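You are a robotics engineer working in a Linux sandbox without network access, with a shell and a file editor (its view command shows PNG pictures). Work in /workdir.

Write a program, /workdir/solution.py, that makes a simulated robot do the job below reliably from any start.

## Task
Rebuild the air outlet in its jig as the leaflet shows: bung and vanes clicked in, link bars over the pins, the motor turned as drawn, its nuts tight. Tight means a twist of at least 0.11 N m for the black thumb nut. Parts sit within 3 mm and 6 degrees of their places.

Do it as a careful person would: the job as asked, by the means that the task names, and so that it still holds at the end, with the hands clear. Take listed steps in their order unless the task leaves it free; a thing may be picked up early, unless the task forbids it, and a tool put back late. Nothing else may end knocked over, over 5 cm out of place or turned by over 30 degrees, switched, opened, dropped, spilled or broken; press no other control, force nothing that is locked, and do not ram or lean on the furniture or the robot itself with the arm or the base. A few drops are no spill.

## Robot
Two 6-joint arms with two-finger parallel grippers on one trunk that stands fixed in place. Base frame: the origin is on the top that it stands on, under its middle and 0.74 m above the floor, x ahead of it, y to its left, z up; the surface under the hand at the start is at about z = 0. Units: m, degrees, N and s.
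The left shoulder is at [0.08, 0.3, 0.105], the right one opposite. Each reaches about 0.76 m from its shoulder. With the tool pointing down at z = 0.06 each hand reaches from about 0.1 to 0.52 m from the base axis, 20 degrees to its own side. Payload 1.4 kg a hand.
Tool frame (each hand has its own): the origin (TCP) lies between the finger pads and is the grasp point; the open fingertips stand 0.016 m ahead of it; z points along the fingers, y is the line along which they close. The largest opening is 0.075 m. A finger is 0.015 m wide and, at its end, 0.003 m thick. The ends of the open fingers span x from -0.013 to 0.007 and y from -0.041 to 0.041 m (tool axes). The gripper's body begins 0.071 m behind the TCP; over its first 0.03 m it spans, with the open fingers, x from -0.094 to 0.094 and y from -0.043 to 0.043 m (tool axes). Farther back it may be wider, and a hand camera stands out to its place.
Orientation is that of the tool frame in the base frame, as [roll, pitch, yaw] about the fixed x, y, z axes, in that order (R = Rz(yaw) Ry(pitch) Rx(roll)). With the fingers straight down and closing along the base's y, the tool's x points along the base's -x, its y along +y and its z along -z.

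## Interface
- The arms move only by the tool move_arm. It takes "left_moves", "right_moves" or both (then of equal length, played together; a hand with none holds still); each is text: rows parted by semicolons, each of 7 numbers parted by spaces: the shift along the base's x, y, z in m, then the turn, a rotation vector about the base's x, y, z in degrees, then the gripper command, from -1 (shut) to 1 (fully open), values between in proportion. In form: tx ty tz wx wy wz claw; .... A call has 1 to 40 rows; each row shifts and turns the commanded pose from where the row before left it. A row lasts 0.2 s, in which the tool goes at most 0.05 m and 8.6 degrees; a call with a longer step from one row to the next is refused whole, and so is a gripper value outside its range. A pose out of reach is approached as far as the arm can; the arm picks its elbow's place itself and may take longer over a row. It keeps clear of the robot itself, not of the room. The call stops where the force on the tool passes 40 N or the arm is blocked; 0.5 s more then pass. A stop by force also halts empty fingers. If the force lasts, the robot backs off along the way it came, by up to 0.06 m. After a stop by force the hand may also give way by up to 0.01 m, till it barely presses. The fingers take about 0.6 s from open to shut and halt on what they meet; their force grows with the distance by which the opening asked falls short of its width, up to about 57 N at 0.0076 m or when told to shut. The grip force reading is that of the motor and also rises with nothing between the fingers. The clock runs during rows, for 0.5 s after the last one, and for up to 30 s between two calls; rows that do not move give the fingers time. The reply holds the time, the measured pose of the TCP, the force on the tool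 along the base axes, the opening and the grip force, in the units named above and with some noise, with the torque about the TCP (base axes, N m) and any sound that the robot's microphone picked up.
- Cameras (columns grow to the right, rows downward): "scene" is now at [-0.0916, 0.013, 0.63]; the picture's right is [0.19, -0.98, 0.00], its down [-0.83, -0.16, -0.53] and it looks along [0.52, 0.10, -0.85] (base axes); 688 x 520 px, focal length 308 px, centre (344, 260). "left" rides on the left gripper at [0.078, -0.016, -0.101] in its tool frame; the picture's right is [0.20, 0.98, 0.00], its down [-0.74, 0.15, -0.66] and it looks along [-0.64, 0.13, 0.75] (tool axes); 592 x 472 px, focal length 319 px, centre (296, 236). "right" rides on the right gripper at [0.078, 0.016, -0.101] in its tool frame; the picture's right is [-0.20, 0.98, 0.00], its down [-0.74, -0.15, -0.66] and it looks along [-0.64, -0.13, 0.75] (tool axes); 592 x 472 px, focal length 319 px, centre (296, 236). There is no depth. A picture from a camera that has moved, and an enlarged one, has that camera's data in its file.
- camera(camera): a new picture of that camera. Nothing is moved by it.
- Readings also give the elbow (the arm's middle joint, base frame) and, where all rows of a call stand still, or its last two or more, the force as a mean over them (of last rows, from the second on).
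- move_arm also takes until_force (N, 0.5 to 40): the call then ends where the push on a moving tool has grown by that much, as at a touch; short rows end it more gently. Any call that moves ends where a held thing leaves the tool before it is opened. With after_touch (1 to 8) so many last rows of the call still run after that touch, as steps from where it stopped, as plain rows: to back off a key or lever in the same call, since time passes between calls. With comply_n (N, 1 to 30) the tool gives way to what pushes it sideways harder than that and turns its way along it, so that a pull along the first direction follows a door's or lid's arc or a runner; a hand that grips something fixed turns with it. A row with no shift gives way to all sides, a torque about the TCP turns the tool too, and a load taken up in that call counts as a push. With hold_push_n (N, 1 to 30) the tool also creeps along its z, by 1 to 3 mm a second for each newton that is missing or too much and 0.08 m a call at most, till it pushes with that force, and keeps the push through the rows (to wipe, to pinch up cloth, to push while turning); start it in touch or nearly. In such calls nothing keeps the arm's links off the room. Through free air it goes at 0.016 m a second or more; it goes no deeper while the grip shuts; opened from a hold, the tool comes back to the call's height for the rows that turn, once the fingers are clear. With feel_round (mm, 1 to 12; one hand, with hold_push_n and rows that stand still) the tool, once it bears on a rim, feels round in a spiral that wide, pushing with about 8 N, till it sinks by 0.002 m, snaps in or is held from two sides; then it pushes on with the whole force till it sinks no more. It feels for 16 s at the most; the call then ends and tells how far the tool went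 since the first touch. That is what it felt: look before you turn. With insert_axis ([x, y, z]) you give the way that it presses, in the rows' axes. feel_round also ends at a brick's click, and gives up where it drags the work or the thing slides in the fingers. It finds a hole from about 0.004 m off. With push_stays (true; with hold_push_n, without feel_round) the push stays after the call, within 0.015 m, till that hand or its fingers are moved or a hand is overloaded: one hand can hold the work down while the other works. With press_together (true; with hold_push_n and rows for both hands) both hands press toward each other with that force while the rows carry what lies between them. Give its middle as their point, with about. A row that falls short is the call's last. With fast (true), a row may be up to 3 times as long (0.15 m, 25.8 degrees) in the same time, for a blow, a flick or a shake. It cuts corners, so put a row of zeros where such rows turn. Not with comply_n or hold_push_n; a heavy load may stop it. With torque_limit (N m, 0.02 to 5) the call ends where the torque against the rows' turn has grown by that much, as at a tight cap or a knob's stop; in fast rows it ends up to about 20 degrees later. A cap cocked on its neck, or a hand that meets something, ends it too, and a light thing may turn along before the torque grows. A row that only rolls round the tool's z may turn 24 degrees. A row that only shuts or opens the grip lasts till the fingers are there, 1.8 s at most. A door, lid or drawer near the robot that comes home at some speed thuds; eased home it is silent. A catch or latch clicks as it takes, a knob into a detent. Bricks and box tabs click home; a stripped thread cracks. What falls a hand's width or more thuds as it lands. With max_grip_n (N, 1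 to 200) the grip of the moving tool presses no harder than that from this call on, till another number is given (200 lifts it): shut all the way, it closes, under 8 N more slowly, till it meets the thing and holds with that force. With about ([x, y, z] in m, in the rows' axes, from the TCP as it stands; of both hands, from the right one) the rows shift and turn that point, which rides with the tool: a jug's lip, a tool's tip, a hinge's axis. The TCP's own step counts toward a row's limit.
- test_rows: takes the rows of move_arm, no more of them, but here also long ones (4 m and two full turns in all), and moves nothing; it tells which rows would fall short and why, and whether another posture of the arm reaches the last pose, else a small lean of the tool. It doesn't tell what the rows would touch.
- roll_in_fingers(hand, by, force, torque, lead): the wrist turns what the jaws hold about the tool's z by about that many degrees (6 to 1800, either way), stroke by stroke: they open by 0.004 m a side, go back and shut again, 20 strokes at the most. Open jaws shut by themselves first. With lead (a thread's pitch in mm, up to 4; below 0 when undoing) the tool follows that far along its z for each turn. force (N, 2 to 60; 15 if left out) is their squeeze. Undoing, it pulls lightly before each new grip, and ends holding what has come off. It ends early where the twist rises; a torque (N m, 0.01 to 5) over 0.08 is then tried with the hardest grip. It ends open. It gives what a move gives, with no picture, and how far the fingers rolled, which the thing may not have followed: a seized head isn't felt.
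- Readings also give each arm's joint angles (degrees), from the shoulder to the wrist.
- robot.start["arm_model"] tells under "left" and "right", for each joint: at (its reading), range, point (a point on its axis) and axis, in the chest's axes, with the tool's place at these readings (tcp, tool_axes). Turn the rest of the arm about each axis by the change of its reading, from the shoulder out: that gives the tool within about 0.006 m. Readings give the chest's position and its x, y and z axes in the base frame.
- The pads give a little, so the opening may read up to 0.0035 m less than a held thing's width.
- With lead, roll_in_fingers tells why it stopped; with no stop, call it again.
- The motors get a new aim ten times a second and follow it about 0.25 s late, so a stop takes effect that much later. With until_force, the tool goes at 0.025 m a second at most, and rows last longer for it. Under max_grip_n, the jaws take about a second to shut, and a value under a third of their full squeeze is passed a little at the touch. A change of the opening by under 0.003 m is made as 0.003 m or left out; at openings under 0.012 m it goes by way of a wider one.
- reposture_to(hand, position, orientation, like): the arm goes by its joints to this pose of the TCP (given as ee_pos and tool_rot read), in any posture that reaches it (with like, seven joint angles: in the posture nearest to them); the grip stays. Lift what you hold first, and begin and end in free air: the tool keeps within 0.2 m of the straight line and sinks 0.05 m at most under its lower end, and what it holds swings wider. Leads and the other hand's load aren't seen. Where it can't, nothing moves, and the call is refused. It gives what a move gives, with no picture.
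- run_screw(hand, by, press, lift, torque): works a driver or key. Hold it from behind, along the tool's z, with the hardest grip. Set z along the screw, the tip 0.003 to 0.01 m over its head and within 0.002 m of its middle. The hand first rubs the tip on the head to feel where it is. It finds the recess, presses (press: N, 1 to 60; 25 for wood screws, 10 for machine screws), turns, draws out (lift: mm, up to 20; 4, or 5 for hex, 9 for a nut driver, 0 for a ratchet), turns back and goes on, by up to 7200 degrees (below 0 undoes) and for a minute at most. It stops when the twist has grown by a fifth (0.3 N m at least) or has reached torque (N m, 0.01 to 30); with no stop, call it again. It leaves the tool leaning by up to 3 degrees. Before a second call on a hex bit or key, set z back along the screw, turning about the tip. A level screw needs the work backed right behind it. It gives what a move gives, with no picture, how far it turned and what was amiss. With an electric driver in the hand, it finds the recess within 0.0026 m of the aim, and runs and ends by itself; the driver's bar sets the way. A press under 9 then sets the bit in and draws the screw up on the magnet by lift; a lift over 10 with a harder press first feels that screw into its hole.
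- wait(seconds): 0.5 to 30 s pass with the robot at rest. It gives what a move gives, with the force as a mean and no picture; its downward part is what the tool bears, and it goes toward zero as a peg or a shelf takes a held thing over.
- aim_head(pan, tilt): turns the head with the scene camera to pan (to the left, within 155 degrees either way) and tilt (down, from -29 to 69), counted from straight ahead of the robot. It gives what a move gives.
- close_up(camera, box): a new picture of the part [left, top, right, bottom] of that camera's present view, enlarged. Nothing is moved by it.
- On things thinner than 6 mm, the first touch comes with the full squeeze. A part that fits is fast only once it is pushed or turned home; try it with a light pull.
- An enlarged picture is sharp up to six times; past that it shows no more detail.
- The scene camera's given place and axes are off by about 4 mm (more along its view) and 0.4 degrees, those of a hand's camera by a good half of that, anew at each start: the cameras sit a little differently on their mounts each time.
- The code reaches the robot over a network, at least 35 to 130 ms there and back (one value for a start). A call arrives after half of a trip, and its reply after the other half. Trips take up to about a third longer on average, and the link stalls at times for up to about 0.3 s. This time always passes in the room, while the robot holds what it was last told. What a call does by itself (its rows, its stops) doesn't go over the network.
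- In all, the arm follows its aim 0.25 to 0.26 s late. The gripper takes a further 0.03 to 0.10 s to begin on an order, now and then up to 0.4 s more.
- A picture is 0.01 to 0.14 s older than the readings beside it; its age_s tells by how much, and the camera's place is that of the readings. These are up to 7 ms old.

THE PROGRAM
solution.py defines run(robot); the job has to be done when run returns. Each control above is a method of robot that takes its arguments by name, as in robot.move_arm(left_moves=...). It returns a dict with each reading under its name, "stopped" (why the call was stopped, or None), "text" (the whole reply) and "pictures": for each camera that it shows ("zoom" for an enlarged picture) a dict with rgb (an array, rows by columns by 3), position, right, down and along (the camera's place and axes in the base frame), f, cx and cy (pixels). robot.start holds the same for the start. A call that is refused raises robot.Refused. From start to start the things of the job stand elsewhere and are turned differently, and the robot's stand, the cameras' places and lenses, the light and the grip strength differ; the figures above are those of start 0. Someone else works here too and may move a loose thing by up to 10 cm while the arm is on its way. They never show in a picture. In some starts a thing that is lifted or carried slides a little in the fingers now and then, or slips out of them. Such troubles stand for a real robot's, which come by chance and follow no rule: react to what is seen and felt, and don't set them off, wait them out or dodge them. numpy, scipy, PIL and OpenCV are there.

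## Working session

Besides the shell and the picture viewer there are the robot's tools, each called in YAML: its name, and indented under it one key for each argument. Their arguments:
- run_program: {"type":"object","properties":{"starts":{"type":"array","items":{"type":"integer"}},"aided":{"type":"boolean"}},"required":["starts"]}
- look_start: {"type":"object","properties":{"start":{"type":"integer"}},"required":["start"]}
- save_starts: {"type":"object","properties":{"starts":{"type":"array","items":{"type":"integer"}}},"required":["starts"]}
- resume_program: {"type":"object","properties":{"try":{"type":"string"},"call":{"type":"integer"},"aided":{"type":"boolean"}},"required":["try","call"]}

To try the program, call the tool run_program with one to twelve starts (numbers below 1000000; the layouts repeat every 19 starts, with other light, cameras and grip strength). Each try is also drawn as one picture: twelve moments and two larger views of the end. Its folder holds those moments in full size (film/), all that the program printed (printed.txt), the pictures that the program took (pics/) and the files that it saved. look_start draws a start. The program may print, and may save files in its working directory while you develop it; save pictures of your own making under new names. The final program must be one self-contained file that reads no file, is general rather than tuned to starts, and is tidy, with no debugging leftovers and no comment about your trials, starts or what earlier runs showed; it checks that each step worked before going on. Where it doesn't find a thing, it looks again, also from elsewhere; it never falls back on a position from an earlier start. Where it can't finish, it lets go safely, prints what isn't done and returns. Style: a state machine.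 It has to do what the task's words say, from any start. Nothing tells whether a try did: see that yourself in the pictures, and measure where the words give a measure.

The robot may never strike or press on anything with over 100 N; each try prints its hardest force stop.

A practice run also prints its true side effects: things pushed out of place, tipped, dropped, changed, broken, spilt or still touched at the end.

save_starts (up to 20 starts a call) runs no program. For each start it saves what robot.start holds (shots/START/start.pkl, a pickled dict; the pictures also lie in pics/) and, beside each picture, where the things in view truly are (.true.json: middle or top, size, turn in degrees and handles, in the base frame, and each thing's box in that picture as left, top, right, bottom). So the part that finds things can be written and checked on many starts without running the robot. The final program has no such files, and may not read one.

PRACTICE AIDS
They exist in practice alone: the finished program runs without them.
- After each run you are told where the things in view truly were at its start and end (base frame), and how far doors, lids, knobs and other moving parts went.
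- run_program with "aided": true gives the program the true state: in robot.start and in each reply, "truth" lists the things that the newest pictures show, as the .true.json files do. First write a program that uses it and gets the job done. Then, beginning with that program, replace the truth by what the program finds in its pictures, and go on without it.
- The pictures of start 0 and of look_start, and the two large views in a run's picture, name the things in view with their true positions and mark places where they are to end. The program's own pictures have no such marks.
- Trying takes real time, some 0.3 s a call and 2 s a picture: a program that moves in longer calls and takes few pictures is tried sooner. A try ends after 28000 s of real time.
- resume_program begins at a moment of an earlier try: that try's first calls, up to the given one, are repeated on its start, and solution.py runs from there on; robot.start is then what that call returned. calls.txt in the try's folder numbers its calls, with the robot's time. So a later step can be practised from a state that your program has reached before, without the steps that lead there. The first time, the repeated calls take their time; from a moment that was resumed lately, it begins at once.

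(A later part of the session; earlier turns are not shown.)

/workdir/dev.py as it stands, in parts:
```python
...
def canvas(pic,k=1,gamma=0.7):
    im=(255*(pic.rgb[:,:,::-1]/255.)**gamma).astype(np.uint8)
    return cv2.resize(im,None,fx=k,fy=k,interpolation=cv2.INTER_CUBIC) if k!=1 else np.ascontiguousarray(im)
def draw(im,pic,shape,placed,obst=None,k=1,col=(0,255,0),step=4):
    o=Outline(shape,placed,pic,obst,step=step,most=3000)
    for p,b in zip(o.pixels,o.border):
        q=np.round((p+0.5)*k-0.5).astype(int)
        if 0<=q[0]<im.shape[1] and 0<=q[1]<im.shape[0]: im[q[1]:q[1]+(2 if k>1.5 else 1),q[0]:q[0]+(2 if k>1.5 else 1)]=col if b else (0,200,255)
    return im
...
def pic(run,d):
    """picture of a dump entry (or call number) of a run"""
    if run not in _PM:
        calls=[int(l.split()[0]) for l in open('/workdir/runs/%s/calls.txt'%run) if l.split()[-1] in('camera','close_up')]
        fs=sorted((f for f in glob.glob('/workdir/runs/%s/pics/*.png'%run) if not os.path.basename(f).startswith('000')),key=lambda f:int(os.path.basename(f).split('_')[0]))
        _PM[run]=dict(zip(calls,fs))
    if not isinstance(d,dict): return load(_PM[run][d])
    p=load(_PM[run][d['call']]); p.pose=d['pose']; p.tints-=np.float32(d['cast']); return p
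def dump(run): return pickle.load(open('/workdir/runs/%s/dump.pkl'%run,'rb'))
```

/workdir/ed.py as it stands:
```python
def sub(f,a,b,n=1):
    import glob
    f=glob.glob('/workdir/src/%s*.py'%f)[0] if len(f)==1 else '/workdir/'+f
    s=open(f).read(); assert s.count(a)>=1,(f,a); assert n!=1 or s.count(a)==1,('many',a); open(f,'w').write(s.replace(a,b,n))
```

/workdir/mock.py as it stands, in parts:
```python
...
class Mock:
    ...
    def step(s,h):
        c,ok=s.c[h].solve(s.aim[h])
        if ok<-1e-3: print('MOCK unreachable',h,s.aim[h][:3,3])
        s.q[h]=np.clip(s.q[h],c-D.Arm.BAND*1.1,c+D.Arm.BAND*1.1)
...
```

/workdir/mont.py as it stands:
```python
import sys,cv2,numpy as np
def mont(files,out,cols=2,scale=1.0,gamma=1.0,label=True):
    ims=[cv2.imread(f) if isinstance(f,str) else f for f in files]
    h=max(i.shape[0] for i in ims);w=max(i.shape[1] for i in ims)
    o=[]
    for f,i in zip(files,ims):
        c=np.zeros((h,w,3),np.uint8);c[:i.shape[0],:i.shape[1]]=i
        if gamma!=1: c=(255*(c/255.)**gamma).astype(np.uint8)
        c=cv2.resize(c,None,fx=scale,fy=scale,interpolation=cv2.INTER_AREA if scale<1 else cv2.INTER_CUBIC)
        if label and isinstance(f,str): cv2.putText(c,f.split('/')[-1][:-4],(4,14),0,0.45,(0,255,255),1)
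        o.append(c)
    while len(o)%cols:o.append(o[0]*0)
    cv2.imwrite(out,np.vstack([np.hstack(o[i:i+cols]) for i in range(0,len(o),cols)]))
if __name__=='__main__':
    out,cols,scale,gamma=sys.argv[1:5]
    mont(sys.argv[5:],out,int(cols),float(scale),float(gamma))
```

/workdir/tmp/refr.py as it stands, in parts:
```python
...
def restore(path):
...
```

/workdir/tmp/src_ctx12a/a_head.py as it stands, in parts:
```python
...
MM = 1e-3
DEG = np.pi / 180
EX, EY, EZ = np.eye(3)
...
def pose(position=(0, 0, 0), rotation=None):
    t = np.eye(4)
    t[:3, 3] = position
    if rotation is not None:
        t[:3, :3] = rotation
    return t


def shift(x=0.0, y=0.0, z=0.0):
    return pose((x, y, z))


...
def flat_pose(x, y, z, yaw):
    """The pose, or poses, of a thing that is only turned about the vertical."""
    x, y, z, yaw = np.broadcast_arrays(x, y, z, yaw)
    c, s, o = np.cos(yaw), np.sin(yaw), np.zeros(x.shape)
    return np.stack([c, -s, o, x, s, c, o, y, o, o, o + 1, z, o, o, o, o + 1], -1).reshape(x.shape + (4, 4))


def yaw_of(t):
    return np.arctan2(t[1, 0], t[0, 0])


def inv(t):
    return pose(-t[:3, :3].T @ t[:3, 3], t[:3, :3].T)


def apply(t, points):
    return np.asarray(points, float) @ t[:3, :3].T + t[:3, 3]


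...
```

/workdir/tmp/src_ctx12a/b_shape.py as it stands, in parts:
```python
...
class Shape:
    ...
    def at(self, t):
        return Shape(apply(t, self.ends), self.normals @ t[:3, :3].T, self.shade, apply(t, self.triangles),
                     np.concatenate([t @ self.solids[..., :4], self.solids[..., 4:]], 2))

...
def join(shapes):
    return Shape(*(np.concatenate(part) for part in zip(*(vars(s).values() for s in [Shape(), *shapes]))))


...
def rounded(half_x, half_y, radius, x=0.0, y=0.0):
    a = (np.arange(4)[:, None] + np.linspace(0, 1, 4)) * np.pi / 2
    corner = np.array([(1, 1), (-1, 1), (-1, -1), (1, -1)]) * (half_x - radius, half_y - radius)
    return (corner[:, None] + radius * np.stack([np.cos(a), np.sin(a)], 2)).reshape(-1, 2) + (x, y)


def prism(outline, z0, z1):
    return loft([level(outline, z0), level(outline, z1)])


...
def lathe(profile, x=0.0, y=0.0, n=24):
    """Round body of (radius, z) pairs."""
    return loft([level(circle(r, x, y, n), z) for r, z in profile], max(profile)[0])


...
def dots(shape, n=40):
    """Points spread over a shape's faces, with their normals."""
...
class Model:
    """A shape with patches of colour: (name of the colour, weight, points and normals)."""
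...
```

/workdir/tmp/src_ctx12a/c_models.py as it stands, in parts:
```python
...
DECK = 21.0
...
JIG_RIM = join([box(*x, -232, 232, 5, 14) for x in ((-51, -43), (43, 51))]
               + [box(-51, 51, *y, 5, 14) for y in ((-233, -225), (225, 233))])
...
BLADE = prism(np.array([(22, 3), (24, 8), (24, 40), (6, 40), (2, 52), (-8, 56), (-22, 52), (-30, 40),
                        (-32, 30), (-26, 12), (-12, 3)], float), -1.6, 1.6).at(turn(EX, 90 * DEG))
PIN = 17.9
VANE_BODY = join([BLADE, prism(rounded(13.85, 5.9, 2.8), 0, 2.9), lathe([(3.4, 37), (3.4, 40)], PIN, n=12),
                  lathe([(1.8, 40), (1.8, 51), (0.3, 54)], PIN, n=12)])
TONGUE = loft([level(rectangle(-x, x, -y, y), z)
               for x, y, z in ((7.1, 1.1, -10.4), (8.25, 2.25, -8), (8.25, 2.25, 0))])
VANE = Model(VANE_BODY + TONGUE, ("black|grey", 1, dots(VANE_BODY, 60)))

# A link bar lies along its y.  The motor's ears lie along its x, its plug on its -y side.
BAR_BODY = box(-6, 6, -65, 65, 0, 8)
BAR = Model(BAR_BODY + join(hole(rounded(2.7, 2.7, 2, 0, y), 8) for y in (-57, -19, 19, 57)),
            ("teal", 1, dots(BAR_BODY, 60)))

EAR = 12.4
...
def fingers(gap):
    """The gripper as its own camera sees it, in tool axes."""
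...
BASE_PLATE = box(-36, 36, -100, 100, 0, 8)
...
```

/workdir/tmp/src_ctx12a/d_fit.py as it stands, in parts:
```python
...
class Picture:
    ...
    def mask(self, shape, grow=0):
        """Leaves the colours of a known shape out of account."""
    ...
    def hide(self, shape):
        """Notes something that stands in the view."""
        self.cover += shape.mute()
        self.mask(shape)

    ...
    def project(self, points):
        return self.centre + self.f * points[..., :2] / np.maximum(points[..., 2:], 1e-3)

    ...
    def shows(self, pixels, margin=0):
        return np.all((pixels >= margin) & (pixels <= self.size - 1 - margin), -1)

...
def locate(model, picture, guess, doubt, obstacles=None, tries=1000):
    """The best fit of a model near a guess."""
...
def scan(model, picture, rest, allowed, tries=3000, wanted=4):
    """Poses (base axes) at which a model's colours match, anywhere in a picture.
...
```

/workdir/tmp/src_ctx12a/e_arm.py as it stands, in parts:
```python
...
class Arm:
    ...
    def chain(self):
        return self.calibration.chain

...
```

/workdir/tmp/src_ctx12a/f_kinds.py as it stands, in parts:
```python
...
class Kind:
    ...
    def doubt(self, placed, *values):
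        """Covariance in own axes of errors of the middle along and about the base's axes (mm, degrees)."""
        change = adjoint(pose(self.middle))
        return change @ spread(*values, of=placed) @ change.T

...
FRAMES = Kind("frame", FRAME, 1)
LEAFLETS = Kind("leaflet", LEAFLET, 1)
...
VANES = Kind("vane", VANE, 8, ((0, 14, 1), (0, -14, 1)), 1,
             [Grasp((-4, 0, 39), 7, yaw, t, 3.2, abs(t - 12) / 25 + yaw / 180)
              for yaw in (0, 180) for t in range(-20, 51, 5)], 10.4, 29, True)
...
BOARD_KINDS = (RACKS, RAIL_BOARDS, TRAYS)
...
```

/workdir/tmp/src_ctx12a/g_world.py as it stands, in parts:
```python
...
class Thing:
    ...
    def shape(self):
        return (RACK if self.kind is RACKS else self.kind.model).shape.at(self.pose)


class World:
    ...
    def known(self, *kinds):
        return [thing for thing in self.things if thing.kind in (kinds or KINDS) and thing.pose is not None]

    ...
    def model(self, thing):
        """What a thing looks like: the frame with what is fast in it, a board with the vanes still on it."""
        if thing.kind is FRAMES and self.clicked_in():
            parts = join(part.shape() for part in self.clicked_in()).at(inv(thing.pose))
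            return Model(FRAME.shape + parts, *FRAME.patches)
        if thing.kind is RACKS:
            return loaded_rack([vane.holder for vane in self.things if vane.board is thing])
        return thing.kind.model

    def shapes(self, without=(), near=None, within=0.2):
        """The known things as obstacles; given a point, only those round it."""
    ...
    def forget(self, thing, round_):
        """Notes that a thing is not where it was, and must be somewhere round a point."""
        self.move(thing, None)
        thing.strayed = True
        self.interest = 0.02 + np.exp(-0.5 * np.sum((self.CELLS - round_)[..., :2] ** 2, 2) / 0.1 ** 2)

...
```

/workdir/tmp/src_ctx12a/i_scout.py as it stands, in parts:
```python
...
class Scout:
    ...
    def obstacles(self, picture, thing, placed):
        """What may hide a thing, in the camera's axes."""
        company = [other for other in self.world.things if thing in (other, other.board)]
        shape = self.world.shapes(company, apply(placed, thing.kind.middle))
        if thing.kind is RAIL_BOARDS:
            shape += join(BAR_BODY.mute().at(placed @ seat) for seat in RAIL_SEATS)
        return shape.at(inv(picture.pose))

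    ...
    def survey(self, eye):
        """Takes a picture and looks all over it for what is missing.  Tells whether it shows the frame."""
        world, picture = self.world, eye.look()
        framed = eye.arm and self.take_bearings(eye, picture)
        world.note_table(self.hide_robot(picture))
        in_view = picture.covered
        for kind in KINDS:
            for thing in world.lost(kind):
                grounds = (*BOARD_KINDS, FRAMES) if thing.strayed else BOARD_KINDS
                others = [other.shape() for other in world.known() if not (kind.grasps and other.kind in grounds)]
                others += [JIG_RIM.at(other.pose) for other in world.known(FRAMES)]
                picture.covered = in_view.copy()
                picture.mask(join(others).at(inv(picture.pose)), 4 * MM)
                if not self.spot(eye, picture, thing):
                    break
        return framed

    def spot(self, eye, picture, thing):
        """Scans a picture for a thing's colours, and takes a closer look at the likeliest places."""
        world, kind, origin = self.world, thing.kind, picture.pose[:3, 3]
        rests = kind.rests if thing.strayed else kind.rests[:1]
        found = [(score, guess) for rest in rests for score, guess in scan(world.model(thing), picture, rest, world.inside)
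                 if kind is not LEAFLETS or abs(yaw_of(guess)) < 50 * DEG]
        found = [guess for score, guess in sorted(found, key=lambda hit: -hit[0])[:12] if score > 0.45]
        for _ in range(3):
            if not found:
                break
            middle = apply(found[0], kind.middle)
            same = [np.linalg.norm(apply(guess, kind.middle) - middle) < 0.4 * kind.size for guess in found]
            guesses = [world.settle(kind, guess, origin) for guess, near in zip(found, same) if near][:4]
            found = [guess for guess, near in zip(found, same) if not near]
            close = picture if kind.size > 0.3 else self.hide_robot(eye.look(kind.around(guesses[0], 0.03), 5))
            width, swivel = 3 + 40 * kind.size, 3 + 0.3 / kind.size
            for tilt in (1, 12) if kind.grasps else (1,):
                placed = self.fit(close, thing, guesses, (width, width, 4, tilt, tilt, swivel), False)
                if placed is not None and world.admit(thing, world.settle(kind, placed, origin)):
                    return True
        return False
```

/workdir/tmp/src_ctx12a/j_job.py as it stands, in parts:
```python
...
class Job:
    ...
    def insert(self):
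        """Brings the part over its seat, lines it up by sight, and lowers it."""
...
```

```bash
cd /workdir && sed -n '/^ 18[0-9] vane 5/,+40p' runs/033_start63/log.txt | cut -c1-200 | head -60; ls runs/033_start63 | grep snap; cat ed.py build.py
```

```text
 180 vane 5 recover t302 real488 right off [-0.4  0.8 25. ] [-0.   0.4  0.2] F[ 0.1 -0.5 -0.4] gap 0.0
 181 vane 5 choose t303 real489 right F[0.4 0.4 0. ] gap 19.9
 181 vane 5 plan t303 real489 right F[0.4 0.4 0. ] gap 19.9
 181   move left final cost 0.7 to [320.    4.9  21. ] lean 15>15
 181 vane 5 pick t303 real489 right F[0.4 0.4 0. ] gap 19.9
 186    fit vane NO sup 0.07 n16 col 0.95 sh 0.83 at [318.7  -1.1  42.8] yaw -177 up 1.00 moved [-2.9  6.4 -1.1  0.3  0.4  3.4] n069
 186 vane 5 find t316 real501 left F[-2.7  4.7 -1.8] gap 33.6
 187    frame True 0.88 n380 m0.87 tcp moved [-0.2 -0.5 -0.2] [-0.   0.  -0.1] 
 187   survey left [207.8  -9.  188.2] walls [ 780. -600.  620.] lost ['vane']
 188    fit vane NO sup 0.19 n19 col 0.99 sh 1.00 at [774.3 647.3   1.3] yaw 40 up -0.08 moved [-2.6  2.3 10.  -0.6 -2.5 -0.5] n070
 188    fit vane NO sup 0.38 n33 col 0.96 sh 1.00 at [777.4 648.7  -3.5] yaw 35 up -0.22 moved [-0.5  4.4  9.5 -8.9  1.   8. ] n071
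 189    fit vane NO sup 0.17 n18 col 0.98 sh 1.00 at [755.2 632.8   5.6] yaw 41 up -0.08 moved [  6.7  -0.8  -6.8  -0.5 -12.4  -1. ] n072
 189    fit vane NO sup 0.40 n38 col 0.96 sh 1.00 at [753.8 631.1   1.8] yaw 46 up -0.19 moved [  7.1   1.2  -6.   -8.6 -18.5   7.5] n073
 190    fit vane NO sup 0.19 n17 col 0.88 sh 0.73 at [ 803.6 -387.3    6. ] yaw -43 up -0.08 moved [ 3.7 -1.2 -5.3 -0.3 -5.2 -0.3] n074
 190    fit vane NO sup 0.34 n32 col 0.87 sh 0.92 at [ 804.7 -383.9   -0. ] yaw -51 up -0.23 moved [-0.2  1.9 -2.  -9.2  0.5 11. ] n075
 192    frame True 0.89 n197 m0.89 tcp moved [ 0.3 -0.2 -0.1] [ 0. -0.  0.] 
 192   survey left [ 66.3 -24.8 233.5] walls [ 780. -600.  620.] lost ['vane']
 193    fit vane NO sup 0.23 n18 col 0.94 sh 0.70 at [ 810.3 -383.9    3.9] yaw -26 up -0.07 moved [-0.5  1.1 -5.8  0.2  0.1  0.1] n076
 193    fit vane NO sup 0.48 n67 col 0.92 sh 0.92 at [ 813.7 -378.4   -4.4] yaw -26 up -0.13 moved [ 0.7  8.6  1.3 -3.5 -1.3 16. ] n077
 194    fit vane NO sup 0.02 n15 col 0.89 sh 1.00 at [526.2 630.4   3.2] yaw 33 up -0.07 moved [ 1.3  1.5 -1.9 -0.1 -3.3 -0.2] n078
 194    fit vane NO sup 0.34 n32 col 0.99 sh 1.00 at [534.2 624.3   3.1] yaw 33 up -0.27 moved [  6.   -1.8 -10.6 -12.1  -4.5   8.4] n079
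 195    fit vane NO sup 0.24 n61 col 0.94 sh 0.88 at [305.6  21.7  24.2] yaw -82 up -0.06 moved [-1.8  1.9 -3.   0.8  3.2  0.3] n080
 195    fit vane NO sup 0.24 n71 col 0.97 sh 0.92 at [302.2  25.   27.1] yaw -73 up -0.04 moved [-1.8  0.2 -5.1  1.4 -6.6  8.6] n081
 197    frame True 0.88 n280 m0.88 tcp moved [-0.6  0.6 -0. ] [ 0.2  0.1 -0.1] 
 197   survey left [274.1 168.  240.3] walls [ 780. -600.  620.] lost ['vane']
 198    fit vane NO sup 0.19 n43 col 0.99 sh 0.94 at [  65.6 -213.9    4.8] yaw -136 up -0.08 moved [ 2.4 -0.5  1.4 -0.3 -7.3 -1.1] n082
 198    fit vane NO sup 0.22 n44 col 0.99 sh 1.00 at [  66.4 -221.4    2.2] yaw 61 up 0.17 moved [ 6.4  7.8  1.2 14.2 -2.  -1.2] n083
 199    fit vane NO sup 0.16 n38 col 0.96 sh 0.98 at [  78.1 -218.1    5.2] yaw 148 up -0.07 moved [ 2.6 -1.   6.   0.1  5.   0.4] n084
 199    fit vane NO sup 0.20 n42 col 0.99 sh 1.00 at [  74.2 -214.2    7.6] yaw 150 up -0.04 moved [  8.1  -4.    4.1   1.3   3.9 -20.2] n085
 201    frame True 0.88 n217 m0.87 tcp moved [1.1 0.6 0.7] [ 0.1 -0.2  0.2] 
 201   survey left [158.1 515.3 239.6] walls [ 780. -600.  620.] lost ['vane']
 202    fit vane NO sup 0.11 n16 col 0.99 sh 1.00 at [823.1 627.    2.6] yaw 56 up -0.08 moved [-9.7 -1.4  5.9  0.3  2.7 -0.1] n086
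 202    fit vane NO sup 0.27 n31 col 0.97 sh 1.00 at [828.2 625.5  -5.5] yaw -26 up -0.16 moved [ 3.6  9.9 -8.1 -4.5  2.8 18. ] n087
 203    fit vane NO sup 0.09 n12 col 0.99 sh 1.00 at [849.3 636.3  -3. ] yaw 167 up -0.07 moved [ -0.5  -8.5 -12.1  -0.1   3.5  -0.5] n088
 203    fit vane NO sup 0.10 n13 col 0.96 sh 0.98 at [850.5 637.3   1.4] yaw 165 up 0.12 moved [ -0.6  -8.5 -10.5 -10.8   1.3  -5. ] n089
 205    frame True 1.00 n115 m0.99 tcp moved [-0.2  1.2 -0.1] [0.1 0.1 0.1] 
 205   survey left [136.    1.2 268.3] walls [ 780. -600.  620.] lost ['vane']
 206    fit vane NO sup 0.12 n17 col 0.94 sh 0.81 at [  61.  -224.8    3.3] yaw 66 up -0.07 moved [ 4.1  0.8  7.2  0.2 -7.6 -0.7] n090
 206    fit vane NO sup 0.13 n35 col 0.99 sh 0.89 at [  66.3 -216.1    5.9] yaw -117 up -0.28 moved [-10.9  -6.   -3.  -12.3   5.   -0.1] n091
 207    fit vane NO sup 0.22 n21 col 0.95 sh 1.00 at [ 788.2 -639.4   -4.2] yaw -40 up -0.07 moved [ -1.6  -8.1   8.4   0.  -10.1   0.9] n092
 207    fit vane NO sup 0.45 n33 col 0.96 sh 1.00 at [ 793.7 -637.4  -10.7] yaw -26 up -0.34 moved [ -2.   -9.5   4.   15.9   1.9 -10.9] n093
snap0056.z
snap0084.z
snap0104.z
snap0125.z
snap0147.z
snap0168.z
snap0181.z
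snap0279.z
snap0380.z
snap0382.z
snap0474.z
snap0477.z
snap0480.z
snap0483.z
snap0506.z
snap0529.z
snap0554.z
snap0577.z
snap0597.z
snap0634.z
snap0720.z
snap0732.z
snap0736.z
snap0761.z
snap0762.z
snap0785.z
def sub(f,a,b,n=1):
    import glob
    f=glob.glob('/workdir/src/%s*.py'%f)[0] if len(f)==1 else '/workdir/'+f
    s=open(f).read(); assert s.count(a)>=1,(f,a); assert n!=1 or s.count(a)==1,('many',a); open(f,'w').write(s.replace(a,b,n))
"""python3 build.py [exp.py] : src/* (+ experiment) -> solution.py"""
import glob,sys
s=''.join(open(f).read() for f in sorted(glob.glob('/workdir/src/*.py')))
for f in sys.argv[1:]: s+='\n\n'+open(f).read()
open('/workdir/solution.py','w').write(s); compile(s,'solution.py','exec'); print(len(s.splitlines()),'lines')
```

```bash
cd /workdir
python3 - <<'EOF'
from ed import sub
sub('c','''VANE_BODY = join([BLADE, prism(rounded(13.85, 5.9, 2.8), 0, 2.9), lathe([(3.4, 37), (3.4, 40)], PIN, n=12),
''','''FLANGE = prism(rounded(13.85, 5.9, 2.8), 0, 2.9)
VANE_BODY = join([BLADE, FLANGE, lathe([(3.4, 37), (3.4, 40)], PIN, n=12),
''')
sub('c','''VANE = Model(VANE_BODY + TONGUE, ("black|grey", 1, dots(VANE_BODY, 60)))
''','''VANE = Model(VANE_BODY + TONGUE, ("black|grey", 1, dots(VANE_BODY, 60)))
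HALO = np.array([(30, 0, 8), (30, 0, 23), (30, 0, 38), (25, 0, 50), (9.5, 0, 53), (-8, 0, 62), (-25, 0, 57),
                 (-35, 0, 43), (-38, 0, 29), (-31, 0, 9), (-20, 0, 0), (-14, 0, -8), (0, 0, -17), (14, 0, -8),
                 (22, 0, -3)]) * MM
FALLEN_VANE = Model(VANE.shape, *VANE.patches, ("black|grey", 0.2, dots(TONGUE, 16)),
                    ("table|white|wood", 1, (np.r_[HALO, HALO], np.repeat([EY, -EY], len(HALO), 0))))
''')
sub('g','''        return thing.kind.model

''','''        return FALLEN_VANE if thing.kind is VANES and thing.strayed and not thing.fitted else thing.kind.model

''')
EOF
cat > tmp/fv.py <<'EOF'
import sys; sys.path.insert(0,'tmp'); sys.path.insert(0,'.')
from refr import *
import time
run='033_start63'; job=restore('runs/%s/snap0181.z'%run); w=job.world; th=job.step.thing
w.forget(th,th.middle)
D=dump(run); ims=[]
for d in D:
    if d['what']=='survey' and 186<d['call']<280:
        p=pic(run,d); p.covered=np.unpackbits(d['covered'])[:p.covered.size].reshape(p.covered.shape)
        others=[o.shape() for o in w.known() if o.kind not in (*BOARD_KINDS,FRAMES)]+[JIG_RIM.at(w.frame)]
        p.mask(join(others).at(inv(p.pose)),4*MM)
        t0=time.time()
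        f=sorted([h for r in VANES.rests for h in scan(w.model(th),p,r,w.inside)],key=lambda h:-h[0])
        tp=np.array([[.3125,.0234,.0265]]); px=p.project(apply(inv(p.pose),tp))
        print(d['call'],d['eye'],'shown' if p.shows(px)[0] else 'out','%.1fs'%(time.time()-t0),[('%.2f'%s,(apply(g,VANES.middle)[:2]*1000).round(),round(yaw_of(g)/DEG),round(g[2,1])) for s,g in f[:4]])
        im=canvas(p); 
        for s,g in f[:2]: draw(im,p,VANE.shape,inv(p.pose)@g)
        cv2.imwrite('tmp/fv%d.png'%d['call'],im); ims.append('tmp/fv%d.png'%d['call'])
os.system('python3 mont.py tmp/fv.png 3 0.8 1 '+' '.join(ims[:9]))
EOF
python3 tmp/fv.py | sed 's/array//g'
```

```text
187 left shown 0.2s [('0.77', ([322.,  14.]), -122, -1), ('0.76', ([319.,  34.]), 138, 1), ('0.76', ([318.,  22.]), -142, 1), ('0.75', ([313.,  21.]), -32, -1)]
192 left shown 0.2s [('0.76', ([332.,  25.]), 154, 1), ('0.74', ([328.,  22.]), -33, -1), ('0.74', ([329.,  25.]), 66, 1), ('0.73', ([333.,  28.]), -147, -1)]
197 left shown 0.2s [('0.84', ([  65., -213.]), -125, -1), ('0.81', ([  65., -222.]), 133, 1), ('0.80', ([  67., -216.]), 53, -1), ('0.80', ([  66., -211.]), -55, 1)]
201 left out 0.2s [('0.72', ([422., 644.]), 103, 1), ('0.71', ([676., 645.]), 103, 1), ('0.71', ([456., 645.]), 102, 1), ('0.71', ([502., 645.]), 103, 1)]
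205 left out 0.2s [('0.79', ([  75., -226.]), -24, 1), ('0.77', ([  73., -228.]), 41, -1), ('0.77', ([  68., -227.]), 86, 1), ('0.75', ([ 345., -178.]), 107, 1)]
210 left shown 0.2s [('0.80', ([  63., -216.]), 49, -1), ('0.79', ([  62., -211.]), -46, 1), ('0.78', ([  62., -213.]), -122, -1), ('0.77', ([  67., -217.]), 64, 1)]
213 left out 0.2s [('0.69', ([637., 640.]), 106, 1), ('0.67', ([630., 646.]), -124, 1), ('0.67', ([637., 642.]), -89, -1), ('0.66', ([644., 646.]), 63, -1)]
216 scene shown 0.2s [('0.84', ([  62., -376.]), 66, -1), ('0.83', ([  61., -375.]), 121, 1), ('0.81', ([  62., -375.]), -58, 1), ('0.81', ([318.,  24.]), -28, -1)]
220 left out 0.2s [('0.75', ([ 74., 378.]), 44, -1), ('0.72', ([ 70., 374.]), -62, 1), ('0.72', ([ 73., 385.]), -129, 1), ('0.71', ([ 80., 382.]), 86, 1)]
224 left shown 0.2s [('0.69', ([327.,  -2.]), -138, -1), ('0.68', ([809., 237.]), 146, 1), ('0.68', ([ 528., -632.]), 26, -1), ('0.68', ([809., 291.]), 159, 1)]
231 right out 0.2s [('0.66', ([ 801., -468.]), 145, 1), ('0.65', ([ 797., -480.]), 39, 1), ('0.64', ([ 801., -477.]), -44, -1), ('0.64', ([  76., -374.]), 124, -1)]
235 right out 0.2s [('0.67', ([684., 634.]), -63, 1), ('0.67', ([691., 635.]), -117, 1), ('0.66', ([689., 640.]), -123, -1), ('0.66', ([687., 633.]), 50, -1)]
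240 right shown 0.2s [('0.83', ([ 62., 223.]), 119, 1), ('0.82', ([ 60., 224.]), -128, -1), ('0.81', ([ 64., 227.]), 38, -1), ('0.81', ([ 63., 230.]), -43, 1)]
244 right out 0.2s [('0.66', ([ 534., -626.]), -104, -1), ('0.66', ([ 747., -635.]), 74, 1), ('0.66', ([ 530., -627.]), 92, 1), ('0.65', ([ 637., -625.]), -104, -1)]
249 right shown 0.2s [('0.77', ([ 325., -150.]), -168, 1), ('0.73', ([ 323., -148.]), -26, -1), ('0.72', ([ 304., -165.]), -65, 1), ('0.71', ([ 338., -163.]), 119, 1)]
253 right out 0.2s [('0.66', ([ 809., -440.]), 162, 1), ('0.65', ([ 805., -435.]), 43, 1), ('0.65', ([ 805., -430.]), -44, -1), ('0.65', ([ 654., -625.]), -106, -1)]
258 right out 0.2s [('0.88', ([  65., -376.]), 124, 1), ('0.84', ([  60., -376.]), -135, -1), ('0.81', ([  54., -369.]), -33, -1), ('0.80', ([  54., -365.]), 31, 1)]
262 right out 0.2s [('0.84', ([ 60., 225.]), -127, -1), ('0.83', ([ 62., 222.]), 122, 1), ('0.82', ([ 63., 223.]), 47, -1), ('0.80', ([ 65., 223.]), -48, 1)]
268 left out 0.2s [('0.69', ([284., 643.]), -88, 1), ('0.69', ([696., 647.]), 104, 1), ('0.69', ([430., 643.]), -88, 1), ('0.69', ([666., 645.]), 103, 1)]
272 left out 0.2s [('0.71', ([656., 642.]), 102, 1), ('0.68', ([816., 415.]), 159, 1), ('0.67', ([694., 648.]), 115, 1), ('0.67', ([667., 648.]), 65, -1)]
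276 left shown 0.2s [('0.87', ([ 64., 224.]), 127, 1), ('0.82', ([ 62., 224.]), -115, -1), ('0.82', ([ 69., 229.]), -52, -1), ('0.81', ([ 68., 223.]), -48, 1)]
```

View /workdir/tmp/fv.png

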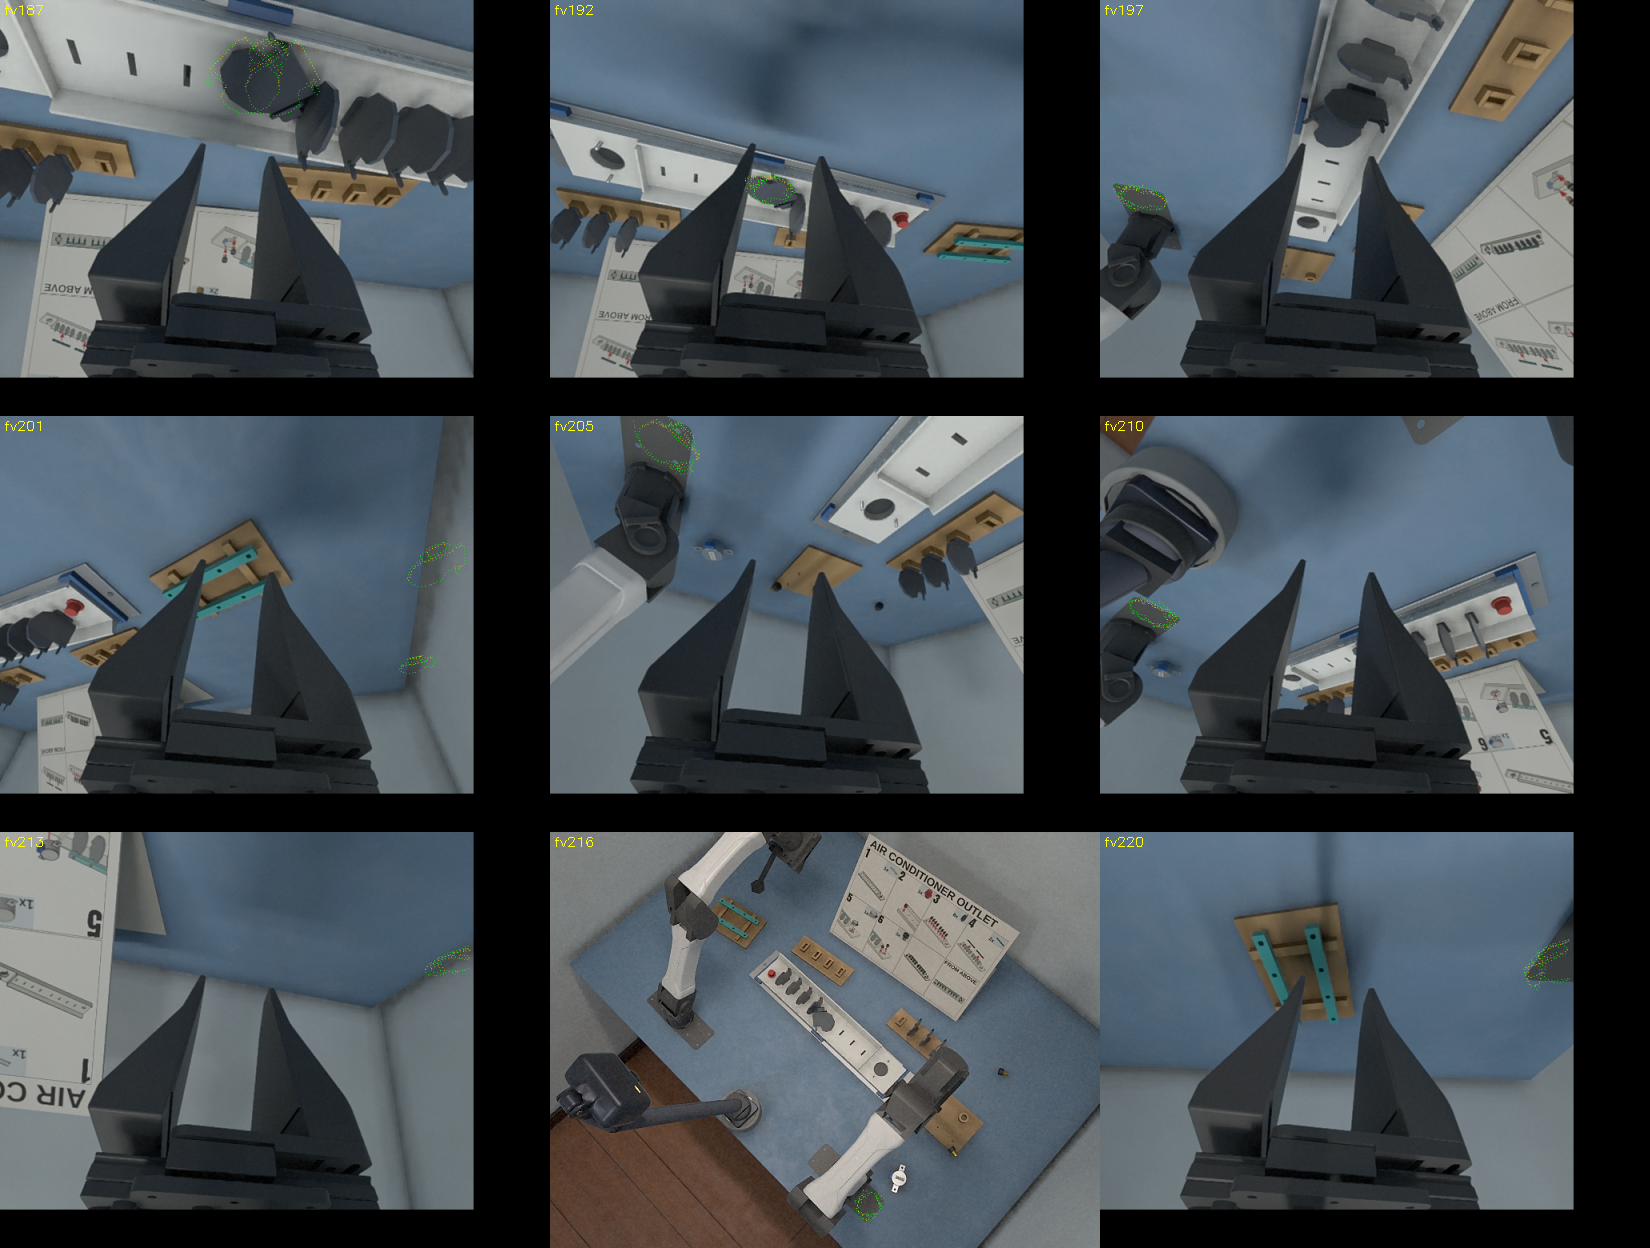

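```bash
cd /workdir && python3 - <<'EOF'
from ed import sub
sub('i','''                others += [JIG_RIM.at(other.pose) for other in world.known(FRAMES)]
''','''                others += [JIG_RIM.at(other.pose) for other in world.known(FRAMES)]
                others += [BASE_PLATE.at(arm.chain.foot) for arm in self.arms]
''')
sub('i','''        rests = kind.rests if thing.strayed else kind.rests[:1]
        found = [(score, guess) for rest in rests for score, guess in scan(world.model(thing), picture, rest, world.inside)
                 if kind is not LEAFLETS or abs(yaw_of(guess)) < 50 * DEG]
''','''        rests = kind.rests[:1]
        if thing.strayed and kind.grasps:
            rests = [shift(z=height * MM) @ rest for rest in kind.rests for height in (0, DECK)]
        found = [hit for rest in rests for hit in scan(world.model(thing), picture, rest, world.inside)
                 if kind is not LEAFLETS or abs(yaw_of(hit[1])) < 50 * DEG]
''')
sub('tmp/fv.py',"+[JIG_RIM.at(w.frame)]","+[JIG_RIM.at(w.frame)]+[BASE_PLATE.at(a.chain.foot) for a in job.arms]")
sub('tmp/fv.py',"for r in VANES.rests for h in scan(w.model(th),p,r,w.inside)","for r in VANES.rests for z in (0,.021) for h in scan(w.model(th),p,shift(z=z)@r,w.inside)")
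sub('tmp/fv.py',"(apply(g,VANES.middle)[:2]*1000)","(apply(g,VANES.middle)*1000)")
EOF
python3 tmp/fv.py | sed 's/array//g' | grep shown
```

```text
187 left shown 0.4s [('0.79', ([310.,  19.,  26.]), -143, -1), ('0.78', ([322.,  20.,   5.]), -172, 1), ('0.78', ([311.,  21.,  26.]), 131, -1), ('0.77', ([322.,  14.,   5.]), -122, -1)]
192 left shown 0.3s [('0.75', ([333.,  24.,   5.]), 155, 1), ('0.75', ([328.,  29.,   5.]), -31, -1), ('0.74', ([329.,  25.,   5.]), 67, 1), ('0.73', ([333.,  27.,   5.]), 135, -1)]
197 left shown 0.3s [('0.67', ([ 320., -207.,    5.]), 8, 1), ('0.64', ([ 315., -175.,   26.]), 5, 1), ('0.64', ([318.,  -1.,   5.]), -110, -1), ('0.63', ([ 336., -201.,    5.]), 63, 1)]
210 left shown 0.4s [('0.59', ([262., 146.,  26.]), 159, -1), ('0.59', ([291., 175.,   5.]), 180, 1), ('0.59', ([280., 144.,   5.]), -145, 1), ('0.59', ([287., 143.,   5.]), 156, -1)]
216 scene shown 0.4s [('0.80', ([319.,  29.,   5.]), 129, -1), ('0.79', ([314.,  22.,  26.]), 131, -1), ('0.78', ([314.,  28.,   5.]), -31, -1), ('0.78', ([314.,  20.,  26.]), 173, 1)]
224 left shown 0.4s [('0.69', ([327.,  -1.,   5.]), -136, -1), ('0.68', ([747., 246.,  26.]), -31, -1), ('0.68', ([323.,  -0.,   5.]), 94, 1), ('0.68', ([312.,  21.,  26.]), -123, -1)]
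240 right shown 0.4s [('0.80', ([332.,  30.,   5.]), -42, -1), ('0.80', ([339.,  30.,   5.]), 165, 1), ('0.78', ([311.,  21.,  26.]), 159, 1), ('0.77', ([338.,  31.,   5.]), -132, -1)]
249 right shown 0.4s [('0.73', ([ 303., -175.,   26.]), -63, 1), ('0.72', ([ 321., -147.,    5.]), -17, -1), ('0.72', ([ 313., -160.,   26.]), -148, 1), ('0.72', ([ 305., -164.,    5.]), -65, 1)]
276 left shown 0.4s [('0.69', ([ 426., -621.,    5.]), 61, 1), ('0.68', ([ 428., -614.,    5.]), -125, -1), ('0.66', ([ 428., -617.,    5.]), 47, -1), ('0.66', ([ 410., -540.,   26.]), 60, 1)]
```

```bash
cd /workdir && cat > tmp/fv2.py <<'EOF'
import sys; sys.path.insert(0,'tmp'); sys.path.insert(0,'.')
from refr import *
import time
run='033_start63'; job=restore('runs/%s/snap0181.z'%run); w=job.world; th=job.step.thing
w.forget(th,th.middle)
D=dump(run); ims=[]; seen=set()
for d in D:
    if d['what']=='fit' and d['kind']=='vane' and 185<d['call']<480 and d['call'] not in seen and np.linalg.norm(apply(d['T'],VANES.middle)[:2]-(.3125,.0234))<.035:
        seen.add(d['call']); p=pic(run,d)
        if d['eye']!='scene':
            eye=next(e for e in job.eyes.values() if e.name==d['eye']); p.hide(fingers(.034 if d['eye']=='left' else .02).at(inv(eye.mount)))
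        t0=time.time(); res=[]
        for r in VANES.rests:
            for yaw in range(0,360,30):
                g=flat_pose(.316,.020,.021,yaw*DEG)@r
                ob=job.scout.obstacles(p,th,g)
                f=locate(FALLEN_VANE,p,inv(p.pose)@g,VANES.doubt(g,5.6,5.6,4,2,2,10),ob); T=p.pose@f.pose
                res.append((f.merit,f.support,f.count,f.colour,apply(T,VANES.middle)*1000,round(yaw_of(T)/DEG),round(T[2,1],2),yaw,f))
        res.sort(key=lambda r:-r[0])
        print(d['call'],d['eye'],'%.1fs'%(time.time()-t0))
        for r in res[:4]: print('   %.2f sup %.2f n%d col %.2f'%r[:4],*r[4:8])
        im=canvas(p); draw(im,p,VANE.shape,res[0][-1].pose,ob)
        cv2.imwrite('tmp/fv%d.png'%d['call'],im); ims.append('tmp/fv%d.png'%d['call'])
os.system('python3 mont.py tmp/fv.png 3 0.8 1 '+' '.join(ims[:6]))
EOF
python3 tmp/fv2.py | sed 's/array//g'
```

```text
186 left 6.5s
   1.15 sup 0.82 n210 col 0.74 [312.9   23.9   26.49] 140 -0.99 150
   0.90 sup 0.55 n149 col 0.75 [311.87  23.95  27.05] 138 -1.0 120
   0.63 sup 0.29 n72 col 0.72 [304.48  23.98  28.66] 49 1.0 60
   0.62 sup 0.29 n70 col 0.74 [302.18  24.85  33.93] 167 -1.0 180
195 left 5.4s
   1.19 sup 0.86 n261 col 0.74 [312.77  23.56  26.36] 140 -0.99 150
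   1.18 sup 0.86 n263 col 0.74 [312.92  23.61  26.24] 140 -0.99 120
   0.75 sup 0.42 n74 col 0.67 [314.41  18.04  22.09] -157 1.0 210
   0.70 sup 0.41 n83 col 0.65 [311.38  32.3   21.73] -45 1.0 300
279 left 3.5s
   1.25 sup 0.95 n86 col 0.68 [314.05  19.27  23.8 ] 141 -0.99 120
   1.21 sup 0.91 n82 col 0.68 [314.22  18.75  23.34] 141 -0.99 150
   0.87 sup 0.59 n32 col 0.57 [313.41  22.54  24.1 ] 0 1.0 0
   0.78 sup 0.43 n36 col 0.69 [317.65  18.82  27.39] 67 -1.0 60
335 right 4.6s
   1.11 sup 0.82 n129 col 0.71 [311.93  23.9   25.54] 141 -0.99 120
   1.11 sup 0.80 n131 col 0.71 [311.97  23.66  25.74] 141 -0.99 150
   0.70 sup 0.36 n63 col 0.69 [309.32  23.15  26.33] 174 -0.99 180
   0.64 sup 0.36 n61 col 0.59 [311.89  18.51  28.03] -78 0.99 270
379 right 5.7s
   1.21 sup 0.86 n246 col 0.81 [312.21  22.97  26.9 ] 140 -0.99 150
   1.14 sup 0.80 n261 col 0.81 [312.27  23.06  26.82] 140 -0.99 120
   0.65 sup 0.33 n91 col 0.70 [304.65  21.95  26.94] 51 0.99 60
   0.64 sup 0.27 n64 col 0.78 [313.38  20.25  23.6 ] -157 1.0 210
380 right 5.2s
   1.17 sup 0.82 n208 col 0.79 [312.25  22.97  27.32] 140 -0.99 150
   1.16 sup 0.82 n207 col 0.79 [312.36  23.12  27.2 ] 140 -0.99 120
   0.69 sup 0.38 n68 col 0.68 [304.91  22.33  25.96] 50 0.99 60
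   0.68 sup 0.30 n55 col 0.78 [308.41  17.79  27.07] -30 -1.0 330
382 right 6.6s
   1.13 sup 0.78 n255 col 0.79 [312.43  23.09  26.99] 140 -0.99 150
   1.11 sup 0.77 n254 col 0.79 [312.49  23.17  26.92] 140 -0.99 120
   0.66 sup 0.36 n99 col 0.68 [303.8   20.44  28.37] 51 0.99 60
   0.66 sup 0.37 n32 col 0.63 [317.52  23.28  21.06] -114 1.0 270
384 right 5.5s
   1.10 sup 0.77 n253 col 0.77 [312.55  23.24  26.75] 140 -0.99 150
   1.00 sup 0.67 n225 col 0.77 [312.19  22.51  27.24] 140 -0.99 120
   0.67 sup 0.34 n109 col 0.71 [304.57  21.58  27.35] 51 0.99 60
   0.66 sup 0.35 n74 col 0.64 [315.73  19.82  24.66] -119 1.0 240
394 right 5.0s
   1.27 sup 0.89 n250 col 0.86 [312.43  23.7   26.92] 140 -0.99 150
   1.25 sup 0.88 n249 col 0.86 [312.44  23.74  26.87] 140 -0.99 120
   0.73 sup 0.31 n54 col 0.86 [310.62  25.29  21.51] -153 1.0 210
   0.73 sup 0.37 n72 col 0.74 [314.18  24.11  22.44] -111 1.0 240
423 right 4.3s
   1.18 sup 0.84 n141 col 0.78 [312.4   24.08  25.81] 140 -0.99 150
   1.15 sup 0.82 n136 col 0.78 [312.44  24.51  25.55] 140 -0.99 120
   0.74 sup 0.39 n77 col 0.73 [308.1   16.89  30.46] 170 -0.99 180
   0.66 sup 0.33 n51 col 0.71 [306.81  22.68  24.4 ] 51 0.99 60
433 left 5.5s
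   1.19 sup 0.81 n262 col 0.85 [312.37  23.19  26.63] 140 -0.99 150
   1.02 sup 0.59 n164 col 0.91 [310.11  24.21  27.57] 137 -1.0 120
   0.70 sup 0.40 n83 col 0.68 [311.86  28.22  21.59] -41 0.99 300
   0.69 sup 0.27 n53 col 0.88 [311.8   24.19  20.79] -26 -1.0 330
473 right 6.0s
   1.20 sup 0.81 n267 col 0.89 [312.57  23.53  26.84] 140 -0.99 150
   1.18 sup 0.79 n257 col 0.89 [312.63  23.66  26.75] 140 -0.99 120
   0.73 sup 0.29 n72 col 0.93 [305.6   17.03  29.14] -22 -1.0 330
   0.71 sup 0.29 n71 col 0.93 [305.5  16.9  29.3] -22 -1.0 0
474 right 4.4s
   1.19 sup 0.80 n197 col 0.88 [312.75  23.51  26.83] 140 -0.99 150
   1.17 sup 0.79 n195 col 0.88 [312.83  23.7   26.68] 140 -0.99 120
   0.72 sup 0.30 n56 col 0.93 [306.12  17.77  28.56] -23 -1.0 0
   0.72 sup 0.28 n58 col 0.92 [306.01  17.63  28.64] -23 -1.0 330
477 right 5.7s
   1.25 sup 0.85 n261 col 0.89 [312.64  23.54  26.47] 140 -0.99 150
   1.24 sup 0.85 n247 col 0.89 [312.72  23.72  26.33] 140 -0.99 120
   0.71 sup 0.27 n72 col 0.92 [305.49  16.72  29.09] -22 -1.0 330
   0.70 sup 0.28 n74 col 0.92 [305.87  17.4   28.48] -23 -1.0 0
```

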